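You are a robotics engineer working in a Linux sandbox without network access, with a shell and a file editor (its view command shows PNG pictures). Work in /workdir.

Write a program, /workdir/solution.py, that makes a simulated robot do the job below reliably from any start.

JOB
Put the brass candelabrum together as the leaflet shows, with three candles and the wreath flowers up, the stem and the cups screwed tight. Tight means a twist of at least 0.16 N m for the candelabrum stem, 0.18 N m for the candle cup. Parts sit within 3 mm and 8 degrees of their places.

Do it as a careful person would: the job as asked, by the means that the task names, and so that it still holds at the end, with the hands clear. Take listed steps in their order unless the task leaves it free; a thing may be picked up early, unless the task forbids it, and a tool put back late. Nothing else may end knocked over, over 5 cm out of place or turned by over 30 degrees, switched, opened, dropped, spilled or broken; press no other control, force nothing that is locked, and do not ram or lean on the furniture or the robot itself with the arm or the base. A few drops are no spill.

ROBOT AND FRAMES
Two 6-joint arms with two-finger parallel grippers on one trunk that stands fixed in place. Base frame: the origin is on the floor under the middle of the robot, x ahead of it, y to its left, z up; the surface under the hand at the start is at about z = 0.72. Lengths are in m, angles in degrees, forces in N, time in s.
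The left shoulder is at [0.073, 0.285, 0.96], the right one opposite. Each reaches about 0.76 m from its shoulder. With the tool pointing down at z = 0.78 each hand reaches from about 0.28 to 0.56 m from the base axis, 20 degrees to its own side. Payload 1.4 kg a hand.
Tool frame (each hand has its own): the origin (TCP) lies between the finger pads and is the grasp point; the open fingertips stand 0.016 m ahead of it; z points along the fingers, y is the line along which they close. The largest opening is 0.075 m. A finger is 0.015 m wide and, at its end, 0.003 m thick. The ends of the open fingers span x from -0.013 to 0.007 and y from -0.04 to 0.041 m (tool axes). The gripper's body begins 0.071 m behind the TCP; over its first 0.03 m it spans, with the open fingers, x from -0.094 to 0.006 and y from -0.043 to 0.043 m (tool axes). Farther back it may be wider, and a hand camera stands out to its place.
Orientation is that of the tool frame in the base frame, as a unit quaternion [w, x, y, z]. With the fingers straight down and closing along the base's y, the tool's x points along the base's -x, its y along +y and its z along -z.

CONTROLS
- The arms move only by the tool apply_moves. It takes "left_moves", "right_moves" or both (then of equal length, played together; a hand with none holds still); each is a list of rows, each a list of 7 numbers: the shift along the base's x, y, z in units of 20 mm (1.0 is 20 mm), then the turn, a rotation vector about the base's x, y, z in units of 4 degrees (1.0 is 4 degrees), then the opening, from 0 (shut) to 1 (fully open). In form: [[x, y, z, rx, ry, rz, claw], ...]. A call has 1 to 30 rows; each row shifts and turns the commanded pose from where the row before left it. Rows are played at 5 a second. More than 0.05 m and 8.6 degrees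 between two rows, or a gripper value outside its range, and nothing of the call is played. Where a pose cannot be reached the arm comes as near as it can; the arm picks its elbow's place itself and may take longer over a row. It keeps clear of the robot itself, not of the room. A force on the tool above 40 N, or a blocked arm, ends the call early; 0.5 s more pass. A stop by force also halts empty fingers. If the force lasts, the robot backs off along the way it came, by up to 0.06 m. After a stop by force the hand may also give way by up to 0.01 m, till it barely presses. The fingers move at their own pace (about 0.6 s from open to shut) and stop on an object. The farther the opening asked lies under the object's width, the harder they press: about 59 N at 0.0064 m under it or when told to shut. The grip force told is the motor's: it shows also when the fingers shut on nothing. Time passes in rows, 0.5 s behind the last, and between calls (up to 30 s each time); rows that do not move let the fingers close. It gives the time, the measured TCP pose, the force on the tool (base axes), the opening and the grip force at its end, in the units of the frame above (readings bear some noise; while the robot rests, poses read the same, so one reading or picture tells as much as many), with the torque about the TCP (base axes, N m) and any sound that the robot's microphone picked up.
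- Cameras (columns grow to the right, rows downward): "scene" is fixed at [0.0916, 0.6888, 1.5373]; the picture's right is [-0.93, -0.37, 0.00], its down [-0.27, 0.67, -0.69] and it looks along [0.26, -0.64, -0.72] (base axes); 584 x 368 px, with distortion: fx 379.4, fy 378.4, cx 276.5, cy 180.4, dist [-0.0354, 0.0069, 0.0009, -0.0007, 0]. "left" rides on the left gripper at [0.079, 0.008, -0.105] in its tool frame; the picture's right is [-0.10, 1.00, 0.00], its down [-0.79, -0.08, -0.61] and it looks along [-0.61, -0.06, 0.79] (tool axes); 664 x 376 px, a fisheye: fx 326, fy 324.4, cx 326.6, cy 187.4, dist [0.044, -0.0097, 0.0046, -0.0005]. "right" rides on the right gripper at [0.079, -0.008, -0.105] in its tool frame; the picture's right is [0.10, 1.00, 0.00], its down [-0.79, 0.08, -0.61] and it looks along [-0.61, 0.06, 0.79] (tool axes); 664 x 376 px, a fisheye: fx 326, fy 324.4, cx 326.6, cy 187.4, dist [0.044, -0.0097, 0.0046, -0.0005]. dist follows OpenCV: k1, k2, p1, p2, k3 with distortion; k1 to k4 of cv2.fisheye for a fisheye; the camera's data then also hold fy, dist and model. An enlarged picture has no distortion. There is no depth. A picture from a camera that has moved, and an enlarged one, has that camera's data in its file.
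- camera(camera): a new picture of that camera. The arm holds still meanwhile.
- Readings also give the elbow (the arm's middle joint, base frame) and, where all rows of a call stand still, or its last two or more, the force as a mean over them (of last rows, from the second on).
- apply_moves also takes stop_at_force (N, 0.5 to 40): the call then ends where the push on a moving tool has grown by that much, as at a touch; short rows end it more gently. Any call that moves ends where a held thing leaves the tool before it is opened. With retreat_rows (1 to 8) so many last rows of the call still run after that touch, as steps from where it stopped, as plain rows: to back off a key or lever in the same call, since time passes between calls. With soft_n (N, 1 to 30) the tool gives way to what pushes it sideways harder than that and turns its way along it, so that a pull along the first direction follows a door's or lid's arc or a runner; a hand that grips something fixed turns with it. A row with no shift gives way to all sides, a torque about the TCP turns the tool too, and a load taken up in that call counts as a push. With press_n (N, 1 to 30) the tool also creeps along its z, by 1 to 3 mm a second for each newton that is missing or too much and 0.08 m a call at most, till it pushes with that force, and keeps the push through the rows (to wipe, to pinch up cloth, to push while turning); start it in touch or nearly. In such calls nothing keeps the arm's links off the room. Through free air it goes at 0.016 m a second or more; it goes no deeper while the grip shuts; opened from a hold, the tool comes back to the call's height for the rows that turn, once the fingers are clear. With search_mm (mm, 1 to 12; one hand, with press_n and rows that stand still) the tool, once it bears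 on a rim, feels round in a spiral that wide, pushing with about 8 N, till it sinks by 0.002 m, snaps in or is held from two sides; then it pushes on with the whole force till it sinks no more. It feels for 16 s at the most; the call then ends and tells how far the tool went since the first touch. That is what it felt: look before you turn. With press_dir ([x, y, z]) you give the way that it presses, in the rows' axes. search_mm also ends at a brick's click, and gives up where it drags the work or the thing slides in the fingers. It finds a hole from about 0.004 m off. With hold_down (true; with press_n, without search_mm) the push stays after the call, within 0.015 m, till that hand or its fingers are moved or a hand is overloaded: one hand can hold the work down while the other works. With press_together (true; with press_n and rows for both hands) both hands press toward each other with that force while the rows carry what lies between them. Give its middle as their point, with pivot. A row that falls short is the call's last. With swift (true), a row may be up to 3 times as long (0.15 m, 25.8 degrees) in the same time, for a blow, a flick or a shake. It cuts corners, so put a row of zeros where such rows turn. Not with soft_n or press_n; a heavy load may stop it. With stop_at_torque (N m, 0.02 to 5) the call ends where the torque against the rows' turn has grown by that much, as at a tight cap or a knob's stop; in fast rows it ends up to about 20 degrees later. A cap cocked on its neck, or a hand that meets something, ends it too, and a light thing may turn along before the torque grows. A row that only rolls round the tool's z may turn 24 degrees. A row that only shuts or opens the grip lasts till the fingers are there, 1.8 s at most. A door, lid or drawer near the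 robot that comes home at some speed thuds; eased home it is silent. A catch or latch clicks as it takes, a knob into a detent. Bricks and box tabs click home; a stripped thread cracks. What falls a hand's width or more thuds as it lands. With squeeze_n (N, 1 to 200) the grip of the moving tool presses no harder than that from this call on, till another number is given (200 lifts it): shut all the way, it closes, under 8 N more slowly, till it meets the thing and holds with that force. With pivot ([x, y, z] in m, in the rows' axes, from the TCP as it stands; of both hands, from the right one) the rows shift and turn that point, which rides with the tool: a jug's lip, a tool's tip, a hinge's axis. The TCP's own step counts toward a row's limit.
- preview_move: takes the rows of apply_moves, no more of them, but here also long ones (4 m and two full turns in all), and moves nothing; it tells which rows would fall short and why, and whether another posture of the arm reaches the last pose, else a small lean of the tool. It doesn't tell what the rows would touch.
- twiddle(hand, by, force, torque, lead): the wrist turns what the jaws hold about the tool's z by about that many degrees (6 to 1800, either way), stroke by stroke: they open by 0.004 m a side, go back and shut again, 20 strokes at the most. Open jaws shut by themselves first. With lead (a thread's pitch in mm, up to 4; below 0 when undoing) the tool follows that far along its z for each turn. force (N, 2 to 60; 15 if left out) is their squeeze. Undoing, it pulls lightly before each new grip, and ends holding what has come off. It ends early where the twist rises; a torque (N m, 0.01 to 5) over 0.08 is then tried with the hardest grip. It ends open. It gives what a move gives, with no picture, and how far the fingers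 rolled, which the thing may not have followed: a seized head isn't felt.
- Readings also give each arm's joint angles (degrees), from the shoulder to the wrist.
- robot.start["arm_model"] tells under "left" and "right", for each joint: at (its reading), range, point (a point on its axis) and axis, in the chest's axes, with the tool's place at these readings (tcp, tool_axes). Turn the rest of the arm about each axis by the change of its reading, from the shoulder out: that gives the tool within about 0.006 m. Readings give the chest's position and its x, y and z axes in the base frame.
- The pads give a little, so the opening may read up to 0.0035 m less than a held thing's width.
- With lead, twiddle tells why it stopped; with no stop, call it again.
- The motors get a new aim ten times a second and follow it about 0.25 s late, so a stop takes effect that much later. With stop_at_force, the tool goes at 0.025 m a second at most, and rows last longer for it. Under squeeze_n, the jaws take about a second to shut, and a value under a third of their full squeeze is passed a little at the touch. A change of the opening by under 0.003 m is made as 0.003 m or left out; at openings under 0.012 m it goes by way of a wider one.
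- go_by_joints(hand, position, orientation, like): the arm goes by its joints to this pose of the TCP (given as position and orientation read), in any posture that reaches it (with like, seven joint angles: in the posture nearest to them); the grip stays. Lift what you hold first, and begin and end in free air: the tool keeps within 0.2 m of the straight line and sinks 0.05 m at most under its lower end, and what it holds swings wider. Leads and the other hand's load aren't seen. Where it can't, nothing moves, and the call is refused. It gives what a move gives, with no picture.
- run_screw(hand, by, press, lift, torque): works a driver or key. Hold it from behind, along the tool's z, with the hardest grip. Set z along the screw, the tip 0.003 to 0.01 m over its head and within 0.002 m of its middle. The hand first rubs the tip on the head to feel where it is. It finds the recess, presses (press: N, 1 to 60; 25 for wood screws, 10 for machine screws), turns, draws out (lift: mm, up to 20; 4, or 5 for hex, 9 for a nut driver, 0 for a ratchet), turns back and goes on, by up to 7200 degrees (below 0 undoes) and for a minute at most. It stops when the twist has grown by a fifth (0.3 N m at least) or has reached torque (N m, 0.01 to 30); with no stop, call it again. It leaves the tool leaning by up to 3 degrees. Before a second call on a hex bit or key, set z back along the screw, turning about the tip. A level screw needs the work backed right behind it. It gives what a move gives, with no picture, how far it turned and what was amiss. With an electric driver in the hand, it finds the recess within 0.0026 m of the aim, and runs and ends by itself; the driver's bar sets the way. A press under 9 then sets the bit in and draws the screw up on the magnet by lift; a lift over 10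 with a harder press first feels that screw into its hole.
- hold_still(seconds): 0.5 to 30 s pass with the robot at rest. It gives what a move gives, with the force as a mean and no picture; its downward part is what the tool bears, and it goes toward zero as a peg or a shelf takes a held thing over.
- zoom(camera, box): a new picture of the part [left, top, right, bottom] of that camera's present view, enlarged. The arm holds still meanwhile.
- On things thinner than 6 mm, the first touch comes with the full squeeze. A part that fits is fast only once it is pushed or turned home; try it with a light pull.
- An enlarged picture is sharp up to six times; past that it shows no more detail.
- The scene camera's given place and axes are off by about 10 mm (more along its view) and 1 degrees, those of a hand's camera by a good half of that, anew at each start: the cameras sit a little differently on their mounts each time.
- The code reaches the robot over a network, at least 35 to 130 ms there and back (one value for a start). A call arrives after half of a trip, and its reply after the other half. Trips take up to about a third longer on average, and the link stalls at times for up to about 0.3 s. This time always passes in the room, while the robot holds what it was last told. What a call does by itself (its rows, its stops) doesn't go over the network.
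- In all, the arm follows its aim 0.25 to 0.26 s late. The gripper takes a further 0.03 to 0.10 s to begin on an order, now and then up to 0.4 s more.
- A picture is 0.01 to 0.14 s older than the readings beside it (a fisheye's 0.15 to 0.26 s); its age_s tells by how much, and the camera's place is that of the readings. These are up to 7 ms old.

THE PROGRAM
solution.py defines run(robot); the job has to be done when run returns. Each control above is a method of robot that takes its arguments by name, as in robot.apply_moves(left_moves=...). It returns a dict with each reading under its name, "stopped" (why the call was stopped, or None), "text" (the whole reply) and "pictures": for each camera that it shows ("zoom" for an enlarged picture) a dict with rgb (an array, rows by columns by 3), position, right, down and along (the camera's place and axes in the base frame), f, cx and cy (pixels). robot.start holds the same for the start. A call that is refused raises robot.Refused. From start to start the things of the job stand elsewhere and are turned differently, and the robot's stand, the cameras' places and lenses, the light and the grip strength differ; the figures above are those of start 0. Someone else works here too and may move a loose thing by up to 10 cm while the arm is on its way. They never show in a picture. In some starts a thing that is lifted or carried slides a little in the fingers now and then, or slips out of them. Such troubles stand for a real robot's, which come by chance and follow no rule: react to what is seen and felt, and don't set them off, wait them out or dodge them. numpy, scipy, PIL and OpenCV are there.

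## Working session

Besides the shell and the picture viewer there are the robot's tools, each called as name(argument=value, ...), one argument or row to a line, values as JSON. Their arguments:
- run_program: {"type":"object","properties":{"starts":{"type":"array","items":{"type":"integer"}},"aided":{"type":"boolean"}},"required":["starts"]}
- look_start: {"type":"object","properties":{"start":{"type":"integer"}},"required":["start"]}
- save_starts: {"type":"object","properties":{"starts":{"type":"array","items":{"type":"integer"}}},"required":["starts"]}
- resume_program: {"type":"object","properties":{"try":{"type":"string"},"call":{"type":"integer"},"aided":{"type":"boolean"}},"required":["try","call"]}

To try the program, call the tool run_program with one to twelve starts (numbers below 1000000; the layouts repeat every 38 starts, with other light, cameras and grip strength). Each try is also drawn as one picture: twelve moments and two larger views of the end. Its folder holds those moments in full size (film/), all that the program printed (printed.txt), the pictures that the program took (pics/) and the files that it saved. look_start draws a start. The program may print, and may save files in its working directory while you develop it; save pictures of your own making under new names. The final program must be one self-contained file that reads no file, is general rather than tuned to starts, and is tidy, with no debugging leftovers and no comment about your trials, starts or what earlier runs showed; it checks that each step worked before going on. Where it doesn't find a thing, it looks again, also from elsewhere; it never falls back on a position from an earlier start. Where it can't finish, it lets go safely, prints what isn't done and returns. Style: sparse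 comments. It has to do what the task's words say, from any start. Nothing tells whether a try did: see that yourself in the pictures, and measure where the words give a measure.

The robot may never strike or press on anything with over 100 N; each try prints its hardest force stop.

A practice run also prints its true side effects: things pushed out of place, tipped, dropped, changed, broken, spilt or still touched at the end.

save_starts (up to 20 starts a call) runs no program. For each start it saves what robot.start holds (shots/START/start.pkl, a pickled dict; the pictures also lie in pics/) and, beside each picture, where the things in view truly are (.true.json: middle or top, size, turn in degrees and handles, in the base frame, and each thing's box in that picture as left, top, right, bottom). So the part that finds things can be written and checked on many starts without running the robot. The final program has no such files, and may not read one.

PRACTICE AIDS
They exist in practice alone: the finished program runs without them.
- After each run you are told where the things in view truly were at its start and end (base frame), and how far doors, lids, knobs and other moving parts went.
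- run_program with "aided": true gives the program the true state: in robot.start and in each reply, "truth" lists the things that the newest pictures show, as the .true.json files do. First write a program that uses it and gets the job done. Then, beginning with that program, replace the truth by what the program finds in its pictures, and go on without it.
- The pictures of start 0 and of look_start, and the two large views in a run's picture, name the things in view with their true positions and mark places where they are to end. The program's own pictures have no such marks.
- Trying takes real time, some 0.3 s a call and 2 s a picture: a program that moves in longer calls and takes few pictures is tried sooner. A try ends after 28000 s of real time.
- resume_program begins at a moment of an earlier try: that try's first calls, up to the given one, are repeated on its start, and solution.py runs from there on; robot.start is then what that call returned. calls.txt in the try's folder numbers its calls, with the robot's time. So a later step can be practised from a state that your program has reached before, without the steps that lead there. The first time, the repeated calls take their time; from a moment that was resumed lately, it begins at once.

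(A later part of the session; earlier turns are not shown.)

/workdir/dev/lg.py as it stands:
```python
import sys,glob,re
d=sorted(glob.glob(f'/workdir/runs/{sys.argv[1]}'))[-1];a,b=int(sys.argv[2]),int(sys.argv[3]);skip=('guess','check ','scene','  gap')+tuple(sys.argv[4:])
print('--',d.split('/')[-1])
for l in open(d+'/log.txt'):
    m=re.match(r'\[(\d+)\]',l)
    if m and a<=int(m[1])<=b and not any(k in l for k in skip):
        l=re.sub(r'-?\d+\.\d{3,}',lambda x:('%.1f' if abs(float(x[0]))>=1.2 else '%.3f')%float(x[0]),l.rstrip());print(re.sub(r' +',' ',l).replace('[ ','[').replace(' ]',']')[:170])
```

```bash
cd /workdir; sed -n 341,671p src/g_job.py
```

```text
        rot = turn(np.outer(YAWS, Z))
        p = np.tile(self.place_of(kind, stud) + Z * SHORT[kind], (len(rot), 1))
        return p, rot, self.cross_cost(self.foot.p) if kind == "cross" else 0.0, 0.135 if kind == "wreath" else 0.02 + SLIDE[kind]

    def goal_for(self, arm, p, rot, extra, rise):
        """The best of the poses for the part as it is held; if there is none, the part is put back."""
        kind = arm.part.kind
        cost = rate(arm, *tool_for(arm.hold, p, rot), self.solids(arm, other=PARK), hand_skin(arm.clamp.release) - [0, 0, 0, 0.002], extra, rise)
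        if not np.isfinite(cost.min()):
            self.put_aside(arm)
            raise Trouble(f"the {kind} can't be brought to its place as it is held")
        return Part(kind, p[cost.argmin()], rot[cost.argmin()])

    def rests(self, part, flat, n=500):
        """Random poses of a part at rest on free places of the table, and how cramped each is."""
        spots, free = self.spots(part, SIZES[part.kind] + 0.008)
        if not len(spots):
            raise Trouble(f"there is no room for the {part.kind}")
        at = self.rng.integers(len(spots), size=n)
        rots = turn(np.outer(self.rng.uniform(-np.pi, np.pi, n), Z)) @ (lying(0) if flat else np.eye(3))
        places = spots[at] + flat * (Z * POSES[part.kind, flat][0] - rots[:, :, 2] * part.height / 2)
        return places, rots, 0.5 * np.maximum(1 - free[at] / 0.03, 0) ** 2

    def put_aside(self, arm):
        """Lays the held part back where it came from, or else on a free place of the table."""
        part, origin = arm.part, arm.origin
        choices = [(origin.p[None], origin.rot[None], [9 if part.kind == "candle" or origin.p[2] > TABLE + 0.03 else -2])]
        choices += [self.rests(part, flat, 1500) for kind, flat in POSES if kind == part.kind != "cross"]
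        places, rots, extra = (np.concatenate(a) for a in zip(*choices))
        k = rate(arm, *tool_for(arm.hold, places, rots), self.solids(arm, other=PARK), hand_skin(arm.clamp.opening), extra).argmin()
        self.park(arm.other)
        self.withdraw(arm)
        self.set_down(arm, Part(part.kind, places[k], rots[k]))

    def restage(self, part, p, rot, extra, rise, more=()):
        """A plan to lay a part down where it can be gripped so as to bring it to one of the poses."""
        flat = (part.kind, True) in POSES and part.axis[2] < 0.5
        model = Part(part.kind, Z * (TABLE + flat * POSES[part.kind, flat][0]), lying(0) if flat else np.eye(3))
        tool_p, tool_rot, against = grasps(model)
        closing = tool_rot[:, :, 1]
        usable = np.flatnonzero((against < 1) & (np.abs(closing[:, 0]) < 0.01) & (flat | (closing[:, 1] > 0)) & (np.abs(closing[:, 2]) < 0.3))
        skin = hand_skin(GRIPS[part.kind].opening)
        found = []
        for arm, k in itertools.product(self.arms, usable):
            hold, solids = model.within(tool_p[k], tool_rot[k]), self.solids(arm, [part], PARK)
            after = against[k] + rate(arm, *tool_for(hold, p, rot), solids, skin, extra, rise).min()
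            if np.isfinite(after):
                places, rots, cramped = self.rests(part, flat)
                wide = skin + [0, 0, 0, 0.003] * (skin[:, 3:] > 0.0025)
                cost = rate(arm, *tool_for(hold, places, rots), [*solids, *more], wide, after + cramped, most=60)
                found += [(cost[j], places[j], rots[j]) for j in np.flatnonzero(np.isfinite(cost))]
        if not found:
            return None
        found.sort(key=lambda choice: choice[0])
        cost, places, rots = (np.array(a) for a in zip(*found[:250], *found[250::len(found) // 400 + 1]))
        if flat and inverted(part):
            places, rots = places + Z * 0.0156, rots @ turn(-Y * TOPPLE)
        return self.plan(part, places, rots, 1.5 * cost)

    def make_room(self):
        """Moves the small parts that would be hard to get at once the cross arm is on."""
        crown = drum(self.foot.at(0.06), self.foot.at(0.135), SPAN + 0.027)
        for part in [part for part in self.parts if part.kind in ("pan", "cup") and norm((part.p - self.foot.p)[:2]) < 0.25]:
            if self.grip_plan(part, [crown]).cost > min(self.grip_plan(part).cost + 1.5, 9):
                plan = self.restage(part, *self.goals(part.kind, 0), [crown])
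                log("room", part.kind, part.p, plan and plan.goal.p)
                if plan and self.pick(plan):
                    self.set_down(plan.arm, plan.goal)

    def fetch(self, kind, stud):
        """Picks up a loose part of a kind; returns the arm that holds it."""
        for attempt in range(8):
            goals = self.goals(kind, stud)
            loose = [part for part in self.loose(kind) if norm(part.p - self.place_of(kind, stud)) < 0.04] or self.loose(kind)
            if not loose:
                raise Lost(f"no loose {kind} is to be seen")
            plans = [(plan.cost, True, plan) for part in loose if (plan := self.plan(part, *goals))]
            if kind != "cross" and (not plans or attempt == 0 and min(cost for cost, *_ in plans) > 2.5):
                plans += [(plan.cost + 0.5, False, plan) for part in loose if (plan := self.restage(part, *goals))]
            plans = plans or [(plan.cost, False, plan) for part in loose if (plan := self.grip_plan(part)).cost < np.inf]
            if not plans:
                raise Trouble(f"neither hand can bring a {kind} to its place")
            _, direct, plan = min(plans, key=lambda choice: choice[0])
            log("plan" if direct else "restage", kind, stud, [round(plan[0], 2) for plan in plans], plan.arm.hand, plan.goal and (plan.goal.p, plan.goal.axis))
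            if self.pick(plan):
                if direct:
                    return plan.arm
                if plan.goal is None:
                    return self.hand_over(plan.arm)
                self.set_down(plan.arm, plan.goal)
        raise Trouble(f"the {kind} could not be picked up")

    # -- fitting together

    def carry(self, arm, p, **options):
        """Moves the held part, upright, in a straight line."""
        arm.move(*tool_for(arm.hold, p, upright(arm.part.rot)), **options)

    def lay_wreath(self, arm):
        """Centres the held wreath just above the foot."""
        wreath = arm.part
        self.locate(arm, wreath, 0)
        for attempt in range(16):
            aim = self.place_of("wreath") + Z * SHORT["wreath"]
            self.carry(arm, aim, step=0.004, rest=1)
            if norm((wreath.p - aim)[:2]) < 0.0007 + 5e-5 * attempt and abs(wreath.p[2] - aim[2]) < 0.0025:
                self.measure(arm, wreath, 0)
                log("  wreath", attempt, (wreath.p - self.place_of("wreath")) * 1e3)
                if norm((wreath.p - self.place_of("wreath"))[:2]) < 0.0012:
                    return

    def insert(self, arm, kind, stud):
        """Lowers the held part onto its stud or into its cup again and again; returns whether it went in."""
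        part, bias = arm.part, np.zeros(3)
        rocks = kind == "pan" and stud != 0

        def offset():
            seen = np.trace(self.measure(arm, part, stud, doubt=0.4)) < 0.003 ** 2
            return part.p - self.mouth(kind, stud) if seen else np.zeros(3)

        for attempt in range(24):
            if attempt % 6 == 0:
                views = self.locate(arm, part, stud, 0.0012 if kind == "candle" else 0.0006)
                if kind == "cup":
                    self.confirm(arm, "pan", stud, views)
            elif rocks:
                offset()
            aim = self.mouth(kind, stud) - bias
            level = self.cross.p[2] + 0.007 if rocks else aim[2]
            self.carry(arm, aim + Z * 0.003, step=0.003, rest=1)
            self.carry(arm, np.r_[aim[:2], level - (0.0095 if rocks else 0.006)], step=0.0015, rest=1, free=False)
            off = offset()
            log("  peck", np.round(bias[:2] * 1e3, 1), np.round(off * 1e3, 1), arm.force)
            bias[:2] += np.clip(off[:2], -0.003, 0.003) / min(attempt + 3, 5)
            for _ in range(3):
                if off[2] > -0.0022 or norm(off[:2]) > 0.006:
                    break
                self.carry(arm, np.r_[part.p[:2], level - SLIDE[kind]], step=0.002, rest=1, free=False, push=-2 * Z * (kind != "pan"))
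                off = offset()
                log("  down", np.round(off * 1e3, 1), arm.force)
                if off[2] < -max(0.3 * SLIDE[kind], 0.0025) and norm(off[:2]) < 0.005:
                    return True
            self.carry(arm, np.r_[part.p[:2], max(aim[2], level) + 0.007], step=0.004, rest=1)
        return False

    def stroke_for(self, kind, stud, gap):
        """The arm and the lean of its hand that turn a part farthest at a time, and both ends of the stroke."""
        p = np.tile(self.place_of(kind, stud) + Z * KNOBS[kind][0], (72, 1))
        skin = hand_skin(gap) + [0, 0, 0, 0.003]
        choices = []
        for arm, lean in itertools.product(self.arms, np.array([0, 10, 20]) * DEG):
            yaws = np.arange(-180, 180, 5) * DEG - arm.side * arm.chain.solve(p[0], downward(0))[0][0]
            solids = self.solids(arm, [self.mounted[kind, stud]], PARK)
            runs, count = ndimage.label(np.isfinite(rate(arm, p, downward(yaws, lean), solids, skin, rise=0.03)))
            for span in (yaws[runs == k + 1] for k in range(count)):
                trim = max(np.ptp(span) - 190 * DEG, 0) / 2
                if np.ptp(span) > 44 * DEG:
                    choices.append((np.ptp(span) - 1.8 * trim - 4 * lean, arm, lean, span[-1] - trim, span[0] + trim))
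        if not choices:
            raise Trouble(f"neither hand can turn the {kind}")
        return max(choices, key=lambda choice: choice[0])[1:]

    def screw(self, kind, stud):
        """Runs a part down its thread with a light grip, then turns it against its stop till it gives no more."""
        key = kind, stud
        height, width = KNOBS[kind]
        gap = width + 0.014
        arm, lean, first, last = self.stroke_for(kind, stud, gap)
        log("screw", kind, stud, arm.hand, round(first / DEG), round(last / DEG), round(lean / DEG))

        def knob():
            return self.place_of(kind, stud) + Z * (height + max(SHORT[kind] - self.turned[key] / (2 * np.pi) * PITCH, 0))

        def roll(start, end, step, press=0.0, **options):
            yaws = np.linspace(start, end, int(abs(end - start) / step) + 2)[1:]
            stopped = arm.follow(arm.solve(np.tile(knob(), (len(yaws), 1)), downward(yaws, lean))[0], push=-press * Z, **options)
            middle = (start + end) / 2
            return stopped, middle + wrap(np.arctan2(-arm.rot[1, 0], -arm.rot[0, 0]) - middle)

        def clasp(force):
            arm.grip(0, force)
            arm.wait(2)
            if abs(arm.gap - width) > 0.004:
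                del self.mounted[key], self.turned[key]
                raise Lost(f"the {kind} is not on its stud")

        self.park(arm.other)
        arm.grip(gap)
        self.travel(arm, arm.solve(knob() + Z * 0.03, downward(first, lean))[0], rest=2)
        arm.move(knob(), downward(first, lean), step=0.012, rest=1)
        press, twist = (2, 0.28) if stud else (14, 0.36)
        firm, yaw = 0, first
        while firm < (1 if self.turned[key] > RUN_UP else 3):
            if self.turned[key] > 8 * 2 * np.pi:
                del self.mounted[key], self.turned[key]
                raise Trouble(f"the {kind} turns without getting tight")
            clasp(20)
            stopped, end = roll(yaw, last, 7 * DEG, free=False, stop_at_torque=0.1)
            self.turned[key], yaw = self.turned[key] + yaw - end, end
            log("  stroke", bool(stopped), round(self.turned[key] / DEG), arm.gap, arm.torque, arm.force, np.round((arm.p - knob()) * 1e3, 1))
            for _ in range(4 if stopped else 0):
                if yaw - last < 17 * DEG:
                    arm.grip(gap)
                    _, yaw = roll(yaw, min(first, last + 70 * DEG), 7 * DEG)
                clasp(50)
                roll(yaw, yaw - 0.4 * DEG, 0.12 * DEG, press, free=False)
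                before = arm.p
                stopped, end = roll(yaw - 0.4 * DEG, yaw - 15 * DEG, DEG, press, free=False, stop_at_torque=twist)
                gain, yaw = yaw - end, end
                self.turned[key] += gain
                dragged = bool(stud) and norm((arm.p - before)[:2]) > 0.005
                log("  tighten", bool(stopped), round(gain / DEG, 1), arm.gap, arm.torque, arm.force, np.round((arm.p - before) * 1e3, 1))
                if not stopped:
                    arm.follow(arm.q, free=False)
                if dragged or gain < 5 * DEG:
                    firm += 3 if dragged else 1
                    break
            arm.grip(gap)
            if firm < (1 if self.turned[key] > RUN_UP else 3):
                _, yaw = roll(yaw, first, 7 * DEG)
        self.withdraw(arm)

    def put_on(self, kind, stud):
        """Brings a part to its seat and lets it go; returns whether it sits."""
        arm = next((arm for arm in self.arms if arm.part), None) or self.fetch(kind, stud)
        part, goals = arm.part, self.goals(kind, stud)
        self.park(arm.other)
        self.bring(arm, self.goal_for(arm, *goals), goals[-1])
        self.carry(arm, self.mouth(kind, stud) + Z * (0 if kind == "wreath" else 0.01), step=0.012, rest=1)
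        if kind in ("pan", "cup"):
            arm.grip(0, 60)
        if kind == "wreath":
            self.lay_wreath(arm)
        elif not self.insert(arm, kind, stud):
            self.put_aside(arm)
            raise Trouble(f"the {kind} does not go on")
        self.let_go(arm)
        part.p, part.rot = np.r_[part.p[:2], self.place_of(kind, stud)[2]], upright(part.rot)
        if kind not in KNOBS and not self.sits(arm, part, stud):
            return False
        self.mounted[kind, stud] = part
        self.stand(self.site.p, self.site.rot)
        return True

    def install(self, kind, stud):
        if kind == "foot":
            self.set_foot()
            self.site = Part(kind, self.foot.p)
            return
        if kind in ("stem", "cross") and (kind, stud) not in self.mounted and not any(arm.part for arm in self.arms):
            self.make_room()
        if (kind, stud) not in self.mounted and not any(self.put_on(kind, stud) for _ in range(5)):
            raise Trouble(f"the {kind} does not come to sit in its place")
        if kind in KNOBS:
            self.screw(kind, stud)

    # -- the whole

    def inspect(self):
        for stud in (1, -1, 0):
            self.confirm(self.viewer(self.mounted["candle", stud], stud), "candle", stud)

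    def recover(self):
        """Gets both hands clear after a setback."""
        for arm in self.arms:
            arm.resync()
            with contextlib.suppress(Lost):
                arm.wait()
            if not arm.part and not arm.opening:
                arm.grip(arm.gap + 0.014)
            if clearance(arm, arm.q, self.solids(arm), hand_skin(arm.gap, arm.hold)) < 0.015:
                self.withdraw(arm)

    def advance(self):
        """Does the next step; returns whether the candelabrum is finished and checked."""
        if self.edge is None:
            self.explore()
            self.stale = len(self.parts) < len(STEPS)
        for arm in self.arms:
            if arm.part and (arm.part.kind != self.step[0] or self.setbacks > 1):
                self.put_aside(arm)
        if self.stale:
            self.look_again()
        self.stale, step = False, self.step
        if self.foot is None:
            raise Lost("the foot is not to be seen")
        if step is None:
            self.inspect()
            return True
        self.install(*step)
        self.done.add(step)
        log("== done", step)
        return False

    def work(self):
        """Goes through the steps; after a setback the hands get clear and look anew."""
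        for _ in range(len(STEPS) + 20):
            try:
                if self.setbacks:
                    self.recover()
                if self.advance():
                    return
                self.setbacks = 0
            except Exception as trouble:
                log("!! setback", self.step, trouble)
                self.stale, self.setbacks = True, self.setbacks + 1
                if self.setbacks > 4:
                    raise Trouble(trouble) from trouble
        raise Trouble("there were too many setbacks")

    def finish(self):
        """Puts back what is still held and takes the hands clear."""
            self.recover()
        for arm in self.arms:
                if arm.part:
                    self.put_aside(arm)
                self.park(arm)


def run(robot):
    job = Job(robot)
    try:
        job.work()
    except Trouble as trouble:
        print(f"Stopped: {trouble}.")
    job.finish()
    left = [kind for kind, stud in STEPS if (kind, stud) not in job.done]
    print("Not done: " + ", ".join(left) + "." if left else "The candelabrum is put together.")
```

```bash
cd /workdir; cat src/a_arm.py
```

```text
"""Assembles the brass candelabrum: stem, wreath, cross arm, drip pans, cups, candles."""
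import collections
import contextlib
import itertools

import cv2
import numpy as np
from scipy import linalg, ndimage, optimize, sparse
from scipy.spatial import ConvexHull
from scipy.spatial.transform import Rotation

TABLE = 0.72
X, Y, Z = np.eye(3)
MM = 0.001
DEG = np.pi / 180


class Trouble(Exception):
    """A step did not work."""


class Lost(Trouble):
    """A part is not where it was thought to be."""


def log(*words):
    print(*words)


def keep(views, tag):
    pass


def unit(v):
    v = np.asarray(v, float)
    return v / (np.linalg.norm(v, axis=-1, keepdims=True) + 1e-12)


def norm(v):
    return np.linalg.norm(v, axis=-1)


def skew(v):
    m = np.zeros(np.shape(v) + (3,))
    m[..., 2, 1], m[..., 0, 2], m[..., 1, 0] = np.moveaxis(v, -1, 0)
    return m - np.swapaxes(m, -1, -2)


def turn(v):
    v = np.asarray(v, float)
    a = norm(v)[..., None, None] + 1e-12
    k = skew(v) / a
    return np.eye(3) + np.sin(a) * k + (1 - np.cos(a)) * (k @ k)


def turn_of(m):
    return Rotation.from_matrix(m).as_rotvec()


def angle(a, b):
    return np.arccos(np.clip((unit(a) * unit(b)).sum(-1), -1, 1))


def swing(a, b):
    """The shortest turn that takes direction a to b."""
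    return turn(unit(np.cross(a, b)) * angle(a, b)[..., None])


def wrap(a):
    return (a + np.pi) % (2 * np.pi) - np.pi


def heading(a):
    return np.stack([np.cos(a), np.sin(a), 0 * a], -1)


def downward(yaw, pitch=0.0, roll=0.0):
    """Fingers down with the camera facing along yaw; pitch leans the fingertips that way."""
    yaw, pitch, roll = (np.asarray(a, float)[..., None] for a in (yaw, pitch, roll))
    return turn(Z * yaw) @ turn(-Y * pitch) @ turn(X * roll) @ np.diag([-1.0, 1.0, -1.0])


# ---------------------------------------------------------------- arms

LOW = np.array([-100, -70, 28, -87, 10, -117]) * DEG
HIGH = np.array([100, 110, 165, 87, 170, 117]) * DEG
LINK_MASS = np.array([1.4, 1.0, 0.45, 0.4, 0.7])
FLEX = np.array([0.0, 0.057, 0.0, 0.34, 0.47, 0.0]) * DEG
PLAY = np.array([0.14, 0.035, 0.03, 0.02, 0.05, 0.035]) * DEG
DROOP = np.array([0.0, 0.0, 0.0, 0.12, 0.055, 0.03]) * DEG
STIFFNESS = np.array([80, 80, 80, 10, 10, 10])
SAG = np.array([0.0, 0.015, 0.015, 0.0, 0.2, 0.0]) * DEG
LAG = np.array([0.25, 0.05, 0.0, 0.27, 0.36, 0.36]) * DEG
LAG_PER_LOAD = np.array([0.0, 0.094, 0.094, 0.12, 0.35, 0.0]) * DEG
SCATTER = 0.2 * DEG
OPENING = 0.075
MASSES = {"foot": (0.85, 0.006), "stem": (0.275, 0.04), "wreath": (0.02, 0.01), "cross": (0.25, -0.01), "pan": (0.04, 0.003),
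          "cup": (0.07, 0.014), "candle": (0.04, 0.05)}
MOUNTS = {"left": ([0.07945, 0.00727, -0.10703], [-0.49623, -0.54761, 1.60189]),
          "right": ([0.0799, -0.00825, -0.10427], [-0.53334, -0.48399, 1.41573])}


class Chain:
    """Kinematics of one arm; all methods take stacks of postures."""

    def __init__(self, side):
        s = self.side = side
        self.points = np.array([[0.06, 0.3 * s, 0.96], [0.08, 0.3 * s, 0.96], [0.08, 0.3 * s, 1.224],
                                [0.02, 0.3 * s, 1.469], [-0.0195, 0.3 * s, 1.543], [0.02, 0.2647 * s, 1.543]])
        self.axes = np.array([-s * Z, Y, Y, Y, -s * X, Y])
        self.tcp = np.array([0.064, 0.1337 * s, 1.543])
        self.tool = np.array([X, s * Z, -s * Y]).T

    def frames(self, q):
        q = np.asarray(q, float)
        steps = turn(self.axes * q[..., None])
        rot, at = np.eye(3), np.broadcast_to(self.points[0], q.shape[:-1] + (3,))
        points, axes = [], []
        for i, link in enumerate(np.diff(np.vstack([self.points, self.tcp]), axis=0)):
            rot = rot @ steps[..., i, :, :]
            points.append(at)
            axes.append(rot @ self.axes[i])
            at = at + rot @ link
        return at, rot @ self.tool, np.stack(points, -2), np.stack(axes, -2)

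    def pose(self, q):
        return self.frames(q)[:2]

    def jacobian(self, q, point=None):
        p, _, points, axes = self.frames(q)
        p = p if point is None else point
        return np.swapaxes(np.concatenate([np.cross(axes, p[..., None, :] - points), axes], -1), -1, -2)

    def solve(self, p, rot):
        """Joint angles for tool poses, and how far they stay from the joints' limits (below 0: out of reach)."""
        s = self.side
        wrist = p - rot @ [0.044, 0, 0.1663] - self.points[0]
        bearing = np.arctan2(wrist[..., 1], wrist[..., 0])
        m = turn(-Z * bearing[..., None]) @ rot @ self.tool.T
        pitch = np.arctan2(-s * m[..., 0, 1], -s * m[..., 2, 1])
        r = np.hypot(wrist[..., 0], wrist[..., 1]) - 0.02 - 0.074 * np.sin(pitch)
        z = wrist[..., 2] - 0.074 * np.cos(pitch)
        upper, fore, crook = 0.264, np.hypot(0.06, 0.245), np.arctan2(0.06, 0.245)
        elbow = np.arccos(np.clip((r * r + z * z - upper ** 2 - fore ** 2) / (2 * upper * fore), -1, 1))
        shoulder = np.arctan2(r, z) - np.arctan2(fore * np.sin(elbow), upper + fore * np.cos(elbow))
        q = np.stack([-s * bearing, shoulder, elbow + crook, wrap(pitch - shoulder - elbow - crook),
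                      np.arccos(np.clip(m[..., 1, 1], -1, 1)), np.arctan2(-s * m[..., 1, 0], s * m[..., 1, 2])], -1)
        return q, np.minimum(q - LOW, HIGH - q).min(-1)

    def torque(self, q, point, force):
        """The joint torques from a force at a point given in the tool's frame."""
        p, rot, points, axes = self.frames(q)
        return (axes * np.cross((p + rot @ point)[..., None, :] - points, force)).sum(-1)

    def weight(self, q):
        """The joint torques from the arm's own weight."""
        p, rot, points, axes = self.frames(q)
        centres = [(points[..., k, :] + points[..., k + 1, :]) / 2 for k in (1, 2, 3)] + [points[..., 5, :], p + rot @ [-0.03, 0, -0.09]]
        return sum((axes * np.cross(centre[..., None, :] - points, -9.81 * mass * Z)).sum(-1) * (np.arange(6) < k + 2)
                   for k, (centre, mass) in enumerate(zip(centres, LINK_MASS)))


def bend(torque):
    """How far the links give beyond the motors."""
    return FLEX * torque + DROOP * np.tanh(torque / 0.05)


class Arm:
    """One arm. Poses are true ones: the readings corrected by the calibration."""

    def __init__(self, robot, hand):
        self.robot, self.hand = robot, hand
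        self.side = 1 if hand == "left" else -1
        self.chain = Chain(self.side)
        self.zero = np.zeros(6)
        self.eye, self.eye_rot = np.array(MOUNTS[hand][0]), turn(MOUNTS[hand][1])
        self.lens = robot.start["pictures"].get(hand) or robot.camera(camera=hand)["pictures"][hand]
        self.other = None
        self.part = self.hold = self.clamp = self.origin = None
        self.push = np.zeros(3)
        self.opening = OPENING
        self.play = np.zeros(6)
        self.motor = None
        self.read(robot.start)
        self.resync()

    def read(self, reply):
        def get(name):
            return np.array(reply[f"{self.hand}_{name}"], float)

        q = np.delete(get("joint angles"), 2) * DEG
        p, rot = self.chain.pose(q)
        told = Rotation.from_quat(np.roll(get("orientation"), -1)).as_matrix()
        weight = np.array([1e4] * 3 + [1.7e3] * 3)
        rows = np.vstack([self.chain.jacobian(q) * weight[:, None], 2e3 * np.eye(6)])
        miss = np.r_[get("position") - p, turn_of(told @ rot.T)] * weight
        q = q + np.linalg.lstsq(rows, np.r_[miss, np.zeros(6)], rcond=None)[0]
        if self.motor is not None:
            self.play = np.clip(self.play - (q - self.motor), -PLAY, PLAY)
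        self.motor = q
        self.slack = bend(self.chain.weight(q) + self.burden(q)) + self.play
        self.gap, self.force, self.torque = float(get("finger_gap")), get("contact_force"), get("torque")
        self.grip_force = float(get("grasp_force"))
        self.reply = reply
        if self.part:
            self.part.place(self.hold, *self.pose)

    def burden(self, q):
        """The joint torques from the held part's weight and from what the hand pushes on."""
        if self.hold is None:
            return self.chain.torque(q, np.zeros(3), -self.push)
        mass, height = MASSES[self.hold.kind]
        return self.chain.torque(q, self.hold.at(height), -9.81 * mass * Z) + self.chain.torque(q, self.hold.p, -self.push)

    @property
    def q(self):
        return self.motor + self.zero + self.slack

    @property
    def pose(self):
        return self.chain.pose(self.q)

    @property
    def p(self):
        return self.pose[0]

    @property
    def rot(self):
        return self.pose[1]

    def rows(self, aims):
        p, rot = self.chain.pose(np.vstack([self.aim, aims]))
        steps = np.c_[np.diff(p, axis=0) / 0.02, turn_of(rot[1:] @ np.swapaxes(rot[:-1], 1, 2)) / (4 * DEG)]
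        return [[*step, self.opening / OPENING] for step in steps.tolist()]

    def send(self, rows, **options):
        reply = self.robot.apply_moves(**{f"{self.hand}_moves": rows}, **options)
        self.read(reply)
        part = self.part
        if part and ("left the tool" in str(reply["stopped"]) or self.gap < self.clamp.width * 0.45):
            self.part = self.hold = None
            self.resync()
            raise Lost(f"the {part.kind} slipped out")
        return reply["stopped"]

    def resync(self):
        self.aim, self.doubt = self.motor.copy(), np.full(6, SCATTER ** 2)

    def follow(self, path, rest=0, free=True, push=(0, 0, 0), **options):
        """Plays true postures, leading each joint by what its friction, its load and a push at the end take.

        After a move in free air the belief about the commanded posture is corrected by where the joints landed.
        """
        path = np.atleast_2d(path)
        before, self.push = self.burden(path), np.array(push, float)
        burden = before + (self.burden(path) - before) * np.linspace(0, 1, len(path) + 1)[1:, None]
        torque = self.chain.weight(path) + burden
        goals = path - self.zero - bend(torque)
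        gives, lags = burden / STIFFNESS + SAG * (torque - burden), LAG + LAG_PER_LOAD * np.abs(torque)
        aims, at, play, way = [], self.motor, self.play, np.zeros(6)
        for goal, give, lag in zip(goals, gives, lags):
            step = goal - (at + play)
            moves = np.abs(step) > np.where(step * way > 0, 0, 0.1 * DEG)
            way = np.where(moves, np.sign(step), way)
            play = np.where(moves, -way * PLAY, play)
            at = np.where(moves, goal - play, at)
            aims.append(at - give + way * lag)
        moved = np.abs(at - self.motor) > 2 * SCATTER
        aims = self.spread(aims + aims[-1:] * rest)
        for i in range(0, len(aims), 30):
            stopped = self.send(self.rows(aims[i:i + 30]), **options)
            self.aim, self.doubt = aims[i:i + 30][-1], self.doubt + (0.07 * DEG) ** 2
            if stopped:
                self.resync()
                return stopped
        if free:
            miss = self.motor - at
            self.doubt = np.maximum(self.doubt, miss ** 2 / 2 - 2 * SCATTER ** 2)
            gain = (moved | (np.abs(miss) > 2 * SCATTER)) * self.doubt / (self.doubt + SCATTER ** 2)
            self.aim, self.doubt = self.aim + gain * miss, self.doubt * (1 - gain)
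        return None

    def spread(self, aims):
        """Splits steps that are too long for one row."""
        out, last = [], self.aim
        for aim in aims:
            (p0, p1), (r0, r1) = self.chain.pose(np.array([last, aim]))
            n = int(max(norm(p1 - p0) / 0.042, norm(turn_of(r1 @ r0.T)) / (7.5 * DEG))) + 1
            out += list(np.linspace(last, aim, n + 1)[1:])
            last = aim
        return np.array(out)

    def solve(self, p, rot):
        q, room = self.chain.solve(p, rot)
        return q, np.minimum(room, np.minimum(q - self.zero - LOW, HIGH + self.zero - q).min(-1))

    def line(self, p, rot, step=0.02, start=None):
        """Postures along a straight line to a pose, or None if the arm can't follow it."""
        p0, r0 = self.chain.pose(self.q if start is None else start)
        spin = turn_of(rot @ r0.T)
        n = int(max(norm(p - p0) / step, norm(spin) / (step * 4))) + 1
        t = np.arange(1, n + 1)[:, None] / n
        path, room = self.solve(p0 + t * (p - p0), turn(t * spin) @ r0)
        return path if room.min() > -DEG else None

    def move(self, p, rot=None, step=0.02, **options):
        path = self.line(np.asarray(p, float), self.rot if rot is None else rot, step)
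        if path is None:
            raise Trouble(f"the {self.hand} hand cannot reach {np.round(p, 3)}")
        return self.follow(path, **options)

    def sweep(self, q, start=None, pace=1.0):
        """Postures along a straight line in joint space, easing in and out."""
        q0 = self.q if start is None else start
        p, rot = self.chain.pose(np.linspace(q0, q, 9))
        far = norm(np.diff(p, axis=0)).sum() / 0.035
        wide = norm(turn_of(rot[1:] @ np.swapaxes(rot[:-1], 1, 2))).sum() / (7 * DEG)
        n = int(max(far, wide) * 1.25 / pace) + 2
        t = np.arange(1, n + 1) / n
        return q0 + np.outer(t - 0.4 * np.sin(2 * np.pi * t) / (2 * np.pi), q - q0)

    def grip(self, opening, force=None):
        self.opening = float(np.clip(opening, 0, OPENING))
        options = {} if force is None else {"squeeze_n": force}
        return self.send([[0] * 6 + [self.opening / OPENING]] * 2, **options)

    def wait(self, rows=2):
        return self.send([[0] * 6 + [self.opening / OPENING]] * rows)

    def camera(self):
        p, rot = self.pose
        return p + rot @ self.eye, rot @ self.eye_rot

    def look(self):
        return View(self.robot.camera(camera=self.hand)["pictures"][self.hand], self)

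    def zoom(self, point, radius):
        """An enlarged picture of what lies within the radius of a point."""
        lens = View(self.lens, self)
        half = np.clip(radius / norm(point - lens.p) * lens.f[0], 56, lens.size[1] / 2 - 2)
        u, v = np.clip(lens.project(point), half, lens.size - half)
        box = [int(round(k)) for k in (u - half, v - half, u + half, v + half)]
        return View(self.robot.zoom(camera=self.hand, box=box)["pictures"]["zoom"], self)
```

```bash
cd /workdir; cat dev/sum.py | head -30; timeout 100 python3 dev/sum.py 064 2>&1 | cut -c1-220 | head -70
```

```text
import sys,glob,re
for d in sorted(glob.glob(f'/workdir/runs/{sys.argv[1]}*'),key=lambda d:int(d.split('start')[1])):
    L=open(d+'/log.txt').read().splitlines();out=[]
    for l in L:
        m=re.match(r"\[(\d+)\] (== done|!! setback) \('(\w+)', (-?\d)\)(.*)",l)
        if m: out.append(f"{m[3]}{m[4] if m[3] in('pan','cup','candle') else ''}@{m[1]}" if m[2][0]=='=' else f"\n      !![{m[1]}] {m[3]}{m[4]}:{m[5][:70]}")
        elif 'Error' in l or 'File "' in l: out.append('\n'+l)
    print(d.split('/')[-1],' '.join(out),'|',L[-1].split('rows')[-1])
064_start51 foot@75 stem@206 wreath@231 
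      !![239] cross0: the cross slipped out cross@327 pan1@353 pan-1@388 pan0@429 cup0@496 cup1@562 cup-1@627 candle1@658 candle-1@687 candle0@721 |  4875 compute 196
064_start55 
      !![80] foot0: the hand met something on its way to the foot foot@158 stem@286 
      !![294] wreath0: the wreath slipped out wreath@385 
      !![393] cross0: the cross slipped out cross@558 pan1@585 
      !![594] pan-1: the pan slipped out pan-1@698 pan0@724 cup0@796 
      !![806] cup1: the cup slipped out cup1@934 
      !![934] cup-1: neither hand can bring a cup to its place 
      !![994] cup-1: neither hand can bring a cup to its place 
      !![1056] cup-1: neither hand can bring a cup to its place 
      !![1118] cup-1: neither hand can bring a cup to its place 
      !![1180] cup-1: neither hand can bring a cup to its place |  7930 compute 361
064_start56 foot@91 stem@182 wreath@213 
      !![221] cross0: the cross slipped out cross@347 pan1@412 pan-1@441 pan0@473 cup0@550 cup1@630 cup-1@718 candle1@743 candle-1@773 candle0@799 |  5404 compute 233
064_start57 foot@89 stem@174 wreath@200 
      !![208] cross0: the cross slipped out cross@302 pan1@330 
      !![339] pan-1: the pan slipped out pan-1@458 pan0@484 cup0@560 cup1@631 cup-1@720 candle1@745 candle-1@771 candle0@798 |  5516 compute 221
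064_start58 foot@82 stem@179 wreath@201 
      !![210] cross0: the cross slipped out cross@314 pan1@340 pan-1@366 pan0@392 cup0@469 cup1@557 cup-1@634 candle1@673 candle-1@700 candle0@731 |  5363 compute 221
064_start59 
      !![66] foot0: the hand met something on its way to the foot foot@143 
      !![230] stem0: the candelabrum is not where it was stem@351 wreath@383 
      !![392] cross0: the cross slipped out cross@491 pan1@517 pan-1@573 pan0@599 cup0@691 
      !![695] cup1: the cup is not where it was 
      !![759] cup1: no loose cup is to be seen 
      !![819] cup1: no loose cup is to be seen 
      !![879] cup1: no loose cup is to be seen 
      !![941] cup1: no loose cup is to be seen |  5975 compute 289
```

```bash
cd /workdir; cat dev/tr.py; timeout 200 python3 dev/t49.py '064_start59' 2>&1 | cut -c1-200 | head -40; timeout 100 python3 dev/lg.py 064_start59 55 150 | cut -c1-260 | head -50
```

```text
exec(open('/workdir/dev/pv.py').read().split("if __name__")[0])
r,name,a,b=sys.argv[1],sys.argv[2],int(sys.argv[3]),int(sys.argv[4]);seen=[];last=None
for n,j in states(r,range(a,b+1)).items():
    arm=max(j.arms,key=lambda a:a.reply['time'])
    if arm.reply['time']==last: continue
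    last=arm.reply['time'];new=[]
    for t in arm.reply.get('truth',[]):
        if t['name'].endswith(name):
            c=np.array(t['centre'])
            if not any(norm(s[0]-c)<.002 and abs(s[1]-t['tilt'])<2 for s in seen): seen.append((c,t['tilt']));new.append((t['centre'],t['tilt']))
    if new: print(n,arm.hand[0],np.round(arm.p,3),arm.gap,new,(arm.reply['stopped'] or '')[:30],[l[:60] for l in arm.reply['text'].splitlines() if 'sound' in l or 'thud' in l] or '')
064_start59 160 candelabrum foot [[0.442, 0.081, 0.738]] -> [0.505 0.1   0.738] 0 hand [0.39 0.17 0.78]
064_start59 171 ['heard: thud, thud']
064_start59 171 candle cup [[0.375, -0.355, 0.733]] -> [ 0.368 -0.295  0.047] 14 hand [ 0.38 -0.35  0.78]
064_start59 172 candle cup [[0.368, -0.295, 0.047]] -> [ 0.301 -0.228  0.015] 90 hand [ 0.38 -0.35  0.78]
064_start59 199 ['heard: thud, thud, thud, thud']
064_start59 199 candle cup [[0.475, -0.388, 0.767]] -> [0.775 0.454 0.083] 100 hand [ 0.47 -0.39  0.77]
064_start59 200 ['heard: thud, thud, thud, thud']
064_start59 200 candle cup [[0.775, 0.454, 0.083]] -> [1.002 1.396 0.019] 63 hand [ 0.47 -0.39  0.82]
064_start59 201 candle cup [[1.002, 1.396, 0.019]] -> [0.982 1.412 0.015] 69 hand [ 0.25 -0.4   1.  ]
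064_start59 392 cross arm [[0.446, 0.441, 0.812]] -> [0.465 0.447 0.742] 77 hand [0.46 0.44 0.88]
064_start59 552 drip pan [[0.46, 0.179, 0.824], [0.547, 0.023, 0.827]] -> [0.547 0.023 0.819] 0 hand [0.46 0.18 0.84]
-- 064_start59
[60] calibration 4102 4533 0.147
[60] left [1.12 -0.55 0.55 -2.09 2.09 -0.61] [-2. 3.1 12.8] [0.45 0.01 0.]
[60] right [-0.68 -0.29 0.38 -0.9 -1. -0.72] [3.2 1.5 2.] [0.29 -0.38 -0.11]
[60] left [0.04 -0.38 -0.13 0.25 -0.02 -0.05] [0.3 0.1 -1.7] [0.01 0.04 0.]
[60] right [0.06 -0.33 -0.23 0.39 0.09 -0.] [-0.2 0.2 -1.9] [-0.02 0.1 -0.]
[60] spot False [0.518 0.107 0.72] 57.8 [[0.444 0.08 0.72]] [18.4]
[63] poses [1.] [(array([0., 0., 1.]), np.float64(0.738))]
[63] refine foot 1 1.0 [1.049 0.057 0.393] [0. 0. 1.]
[65] pick foot left [-3.8 1.160 -3.1] tilt 10.0 [0.007 0. 0.043]
[66] !! setback ('foot', 0) the hand met something on its way to the foot
[129] candelabrum 0.94 [-1.077 0.167 -0.342]
[129] spot False [0.518 0.107 0.72] 57.7 [[0.444 0.08 0.72]] [18.4]
[132] poses [1.] [(array([0., 0., 1.]), np.float64(0.738))]
[132] refine foot 1 1.0 [1.185 0.210 0.299] [0. 0. 1.]
[133] pick foot left [-0.932 -0.364 -0.715] tilt 10.0 [0.007 -0. 0.043]
[143] poses [0.98] [(array([0., 0., 1.]), np.float64(0.739))]
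[143] refine foot 1 0.98 [-0.57 -0.151 0.786] [0. 0. 1.]
[143] spot False [0.446 0.079 0.721] 18.3 [[0.444 0.08 0.72]] [18.4]
[143] == done ('foot', 0)
[143] room pan [0.372 0.013 0.72] [0.32 0.34 0.72]
[146] poses [1.] [(array([0., -0., 1.]), np.float64(0.728))]
[146] refine pan 1 1.0 [1.076 0.711 3.0] [0. -0. 1.]
[147] pick pan left [-1.7 1.6 -1.8] tilt 10.0 [-0.002 -0. 0.016]
[148] pick pan left [0.524 -0.369 -0.724] tilt 10.0 [-0.002 -0. 0.016]
```

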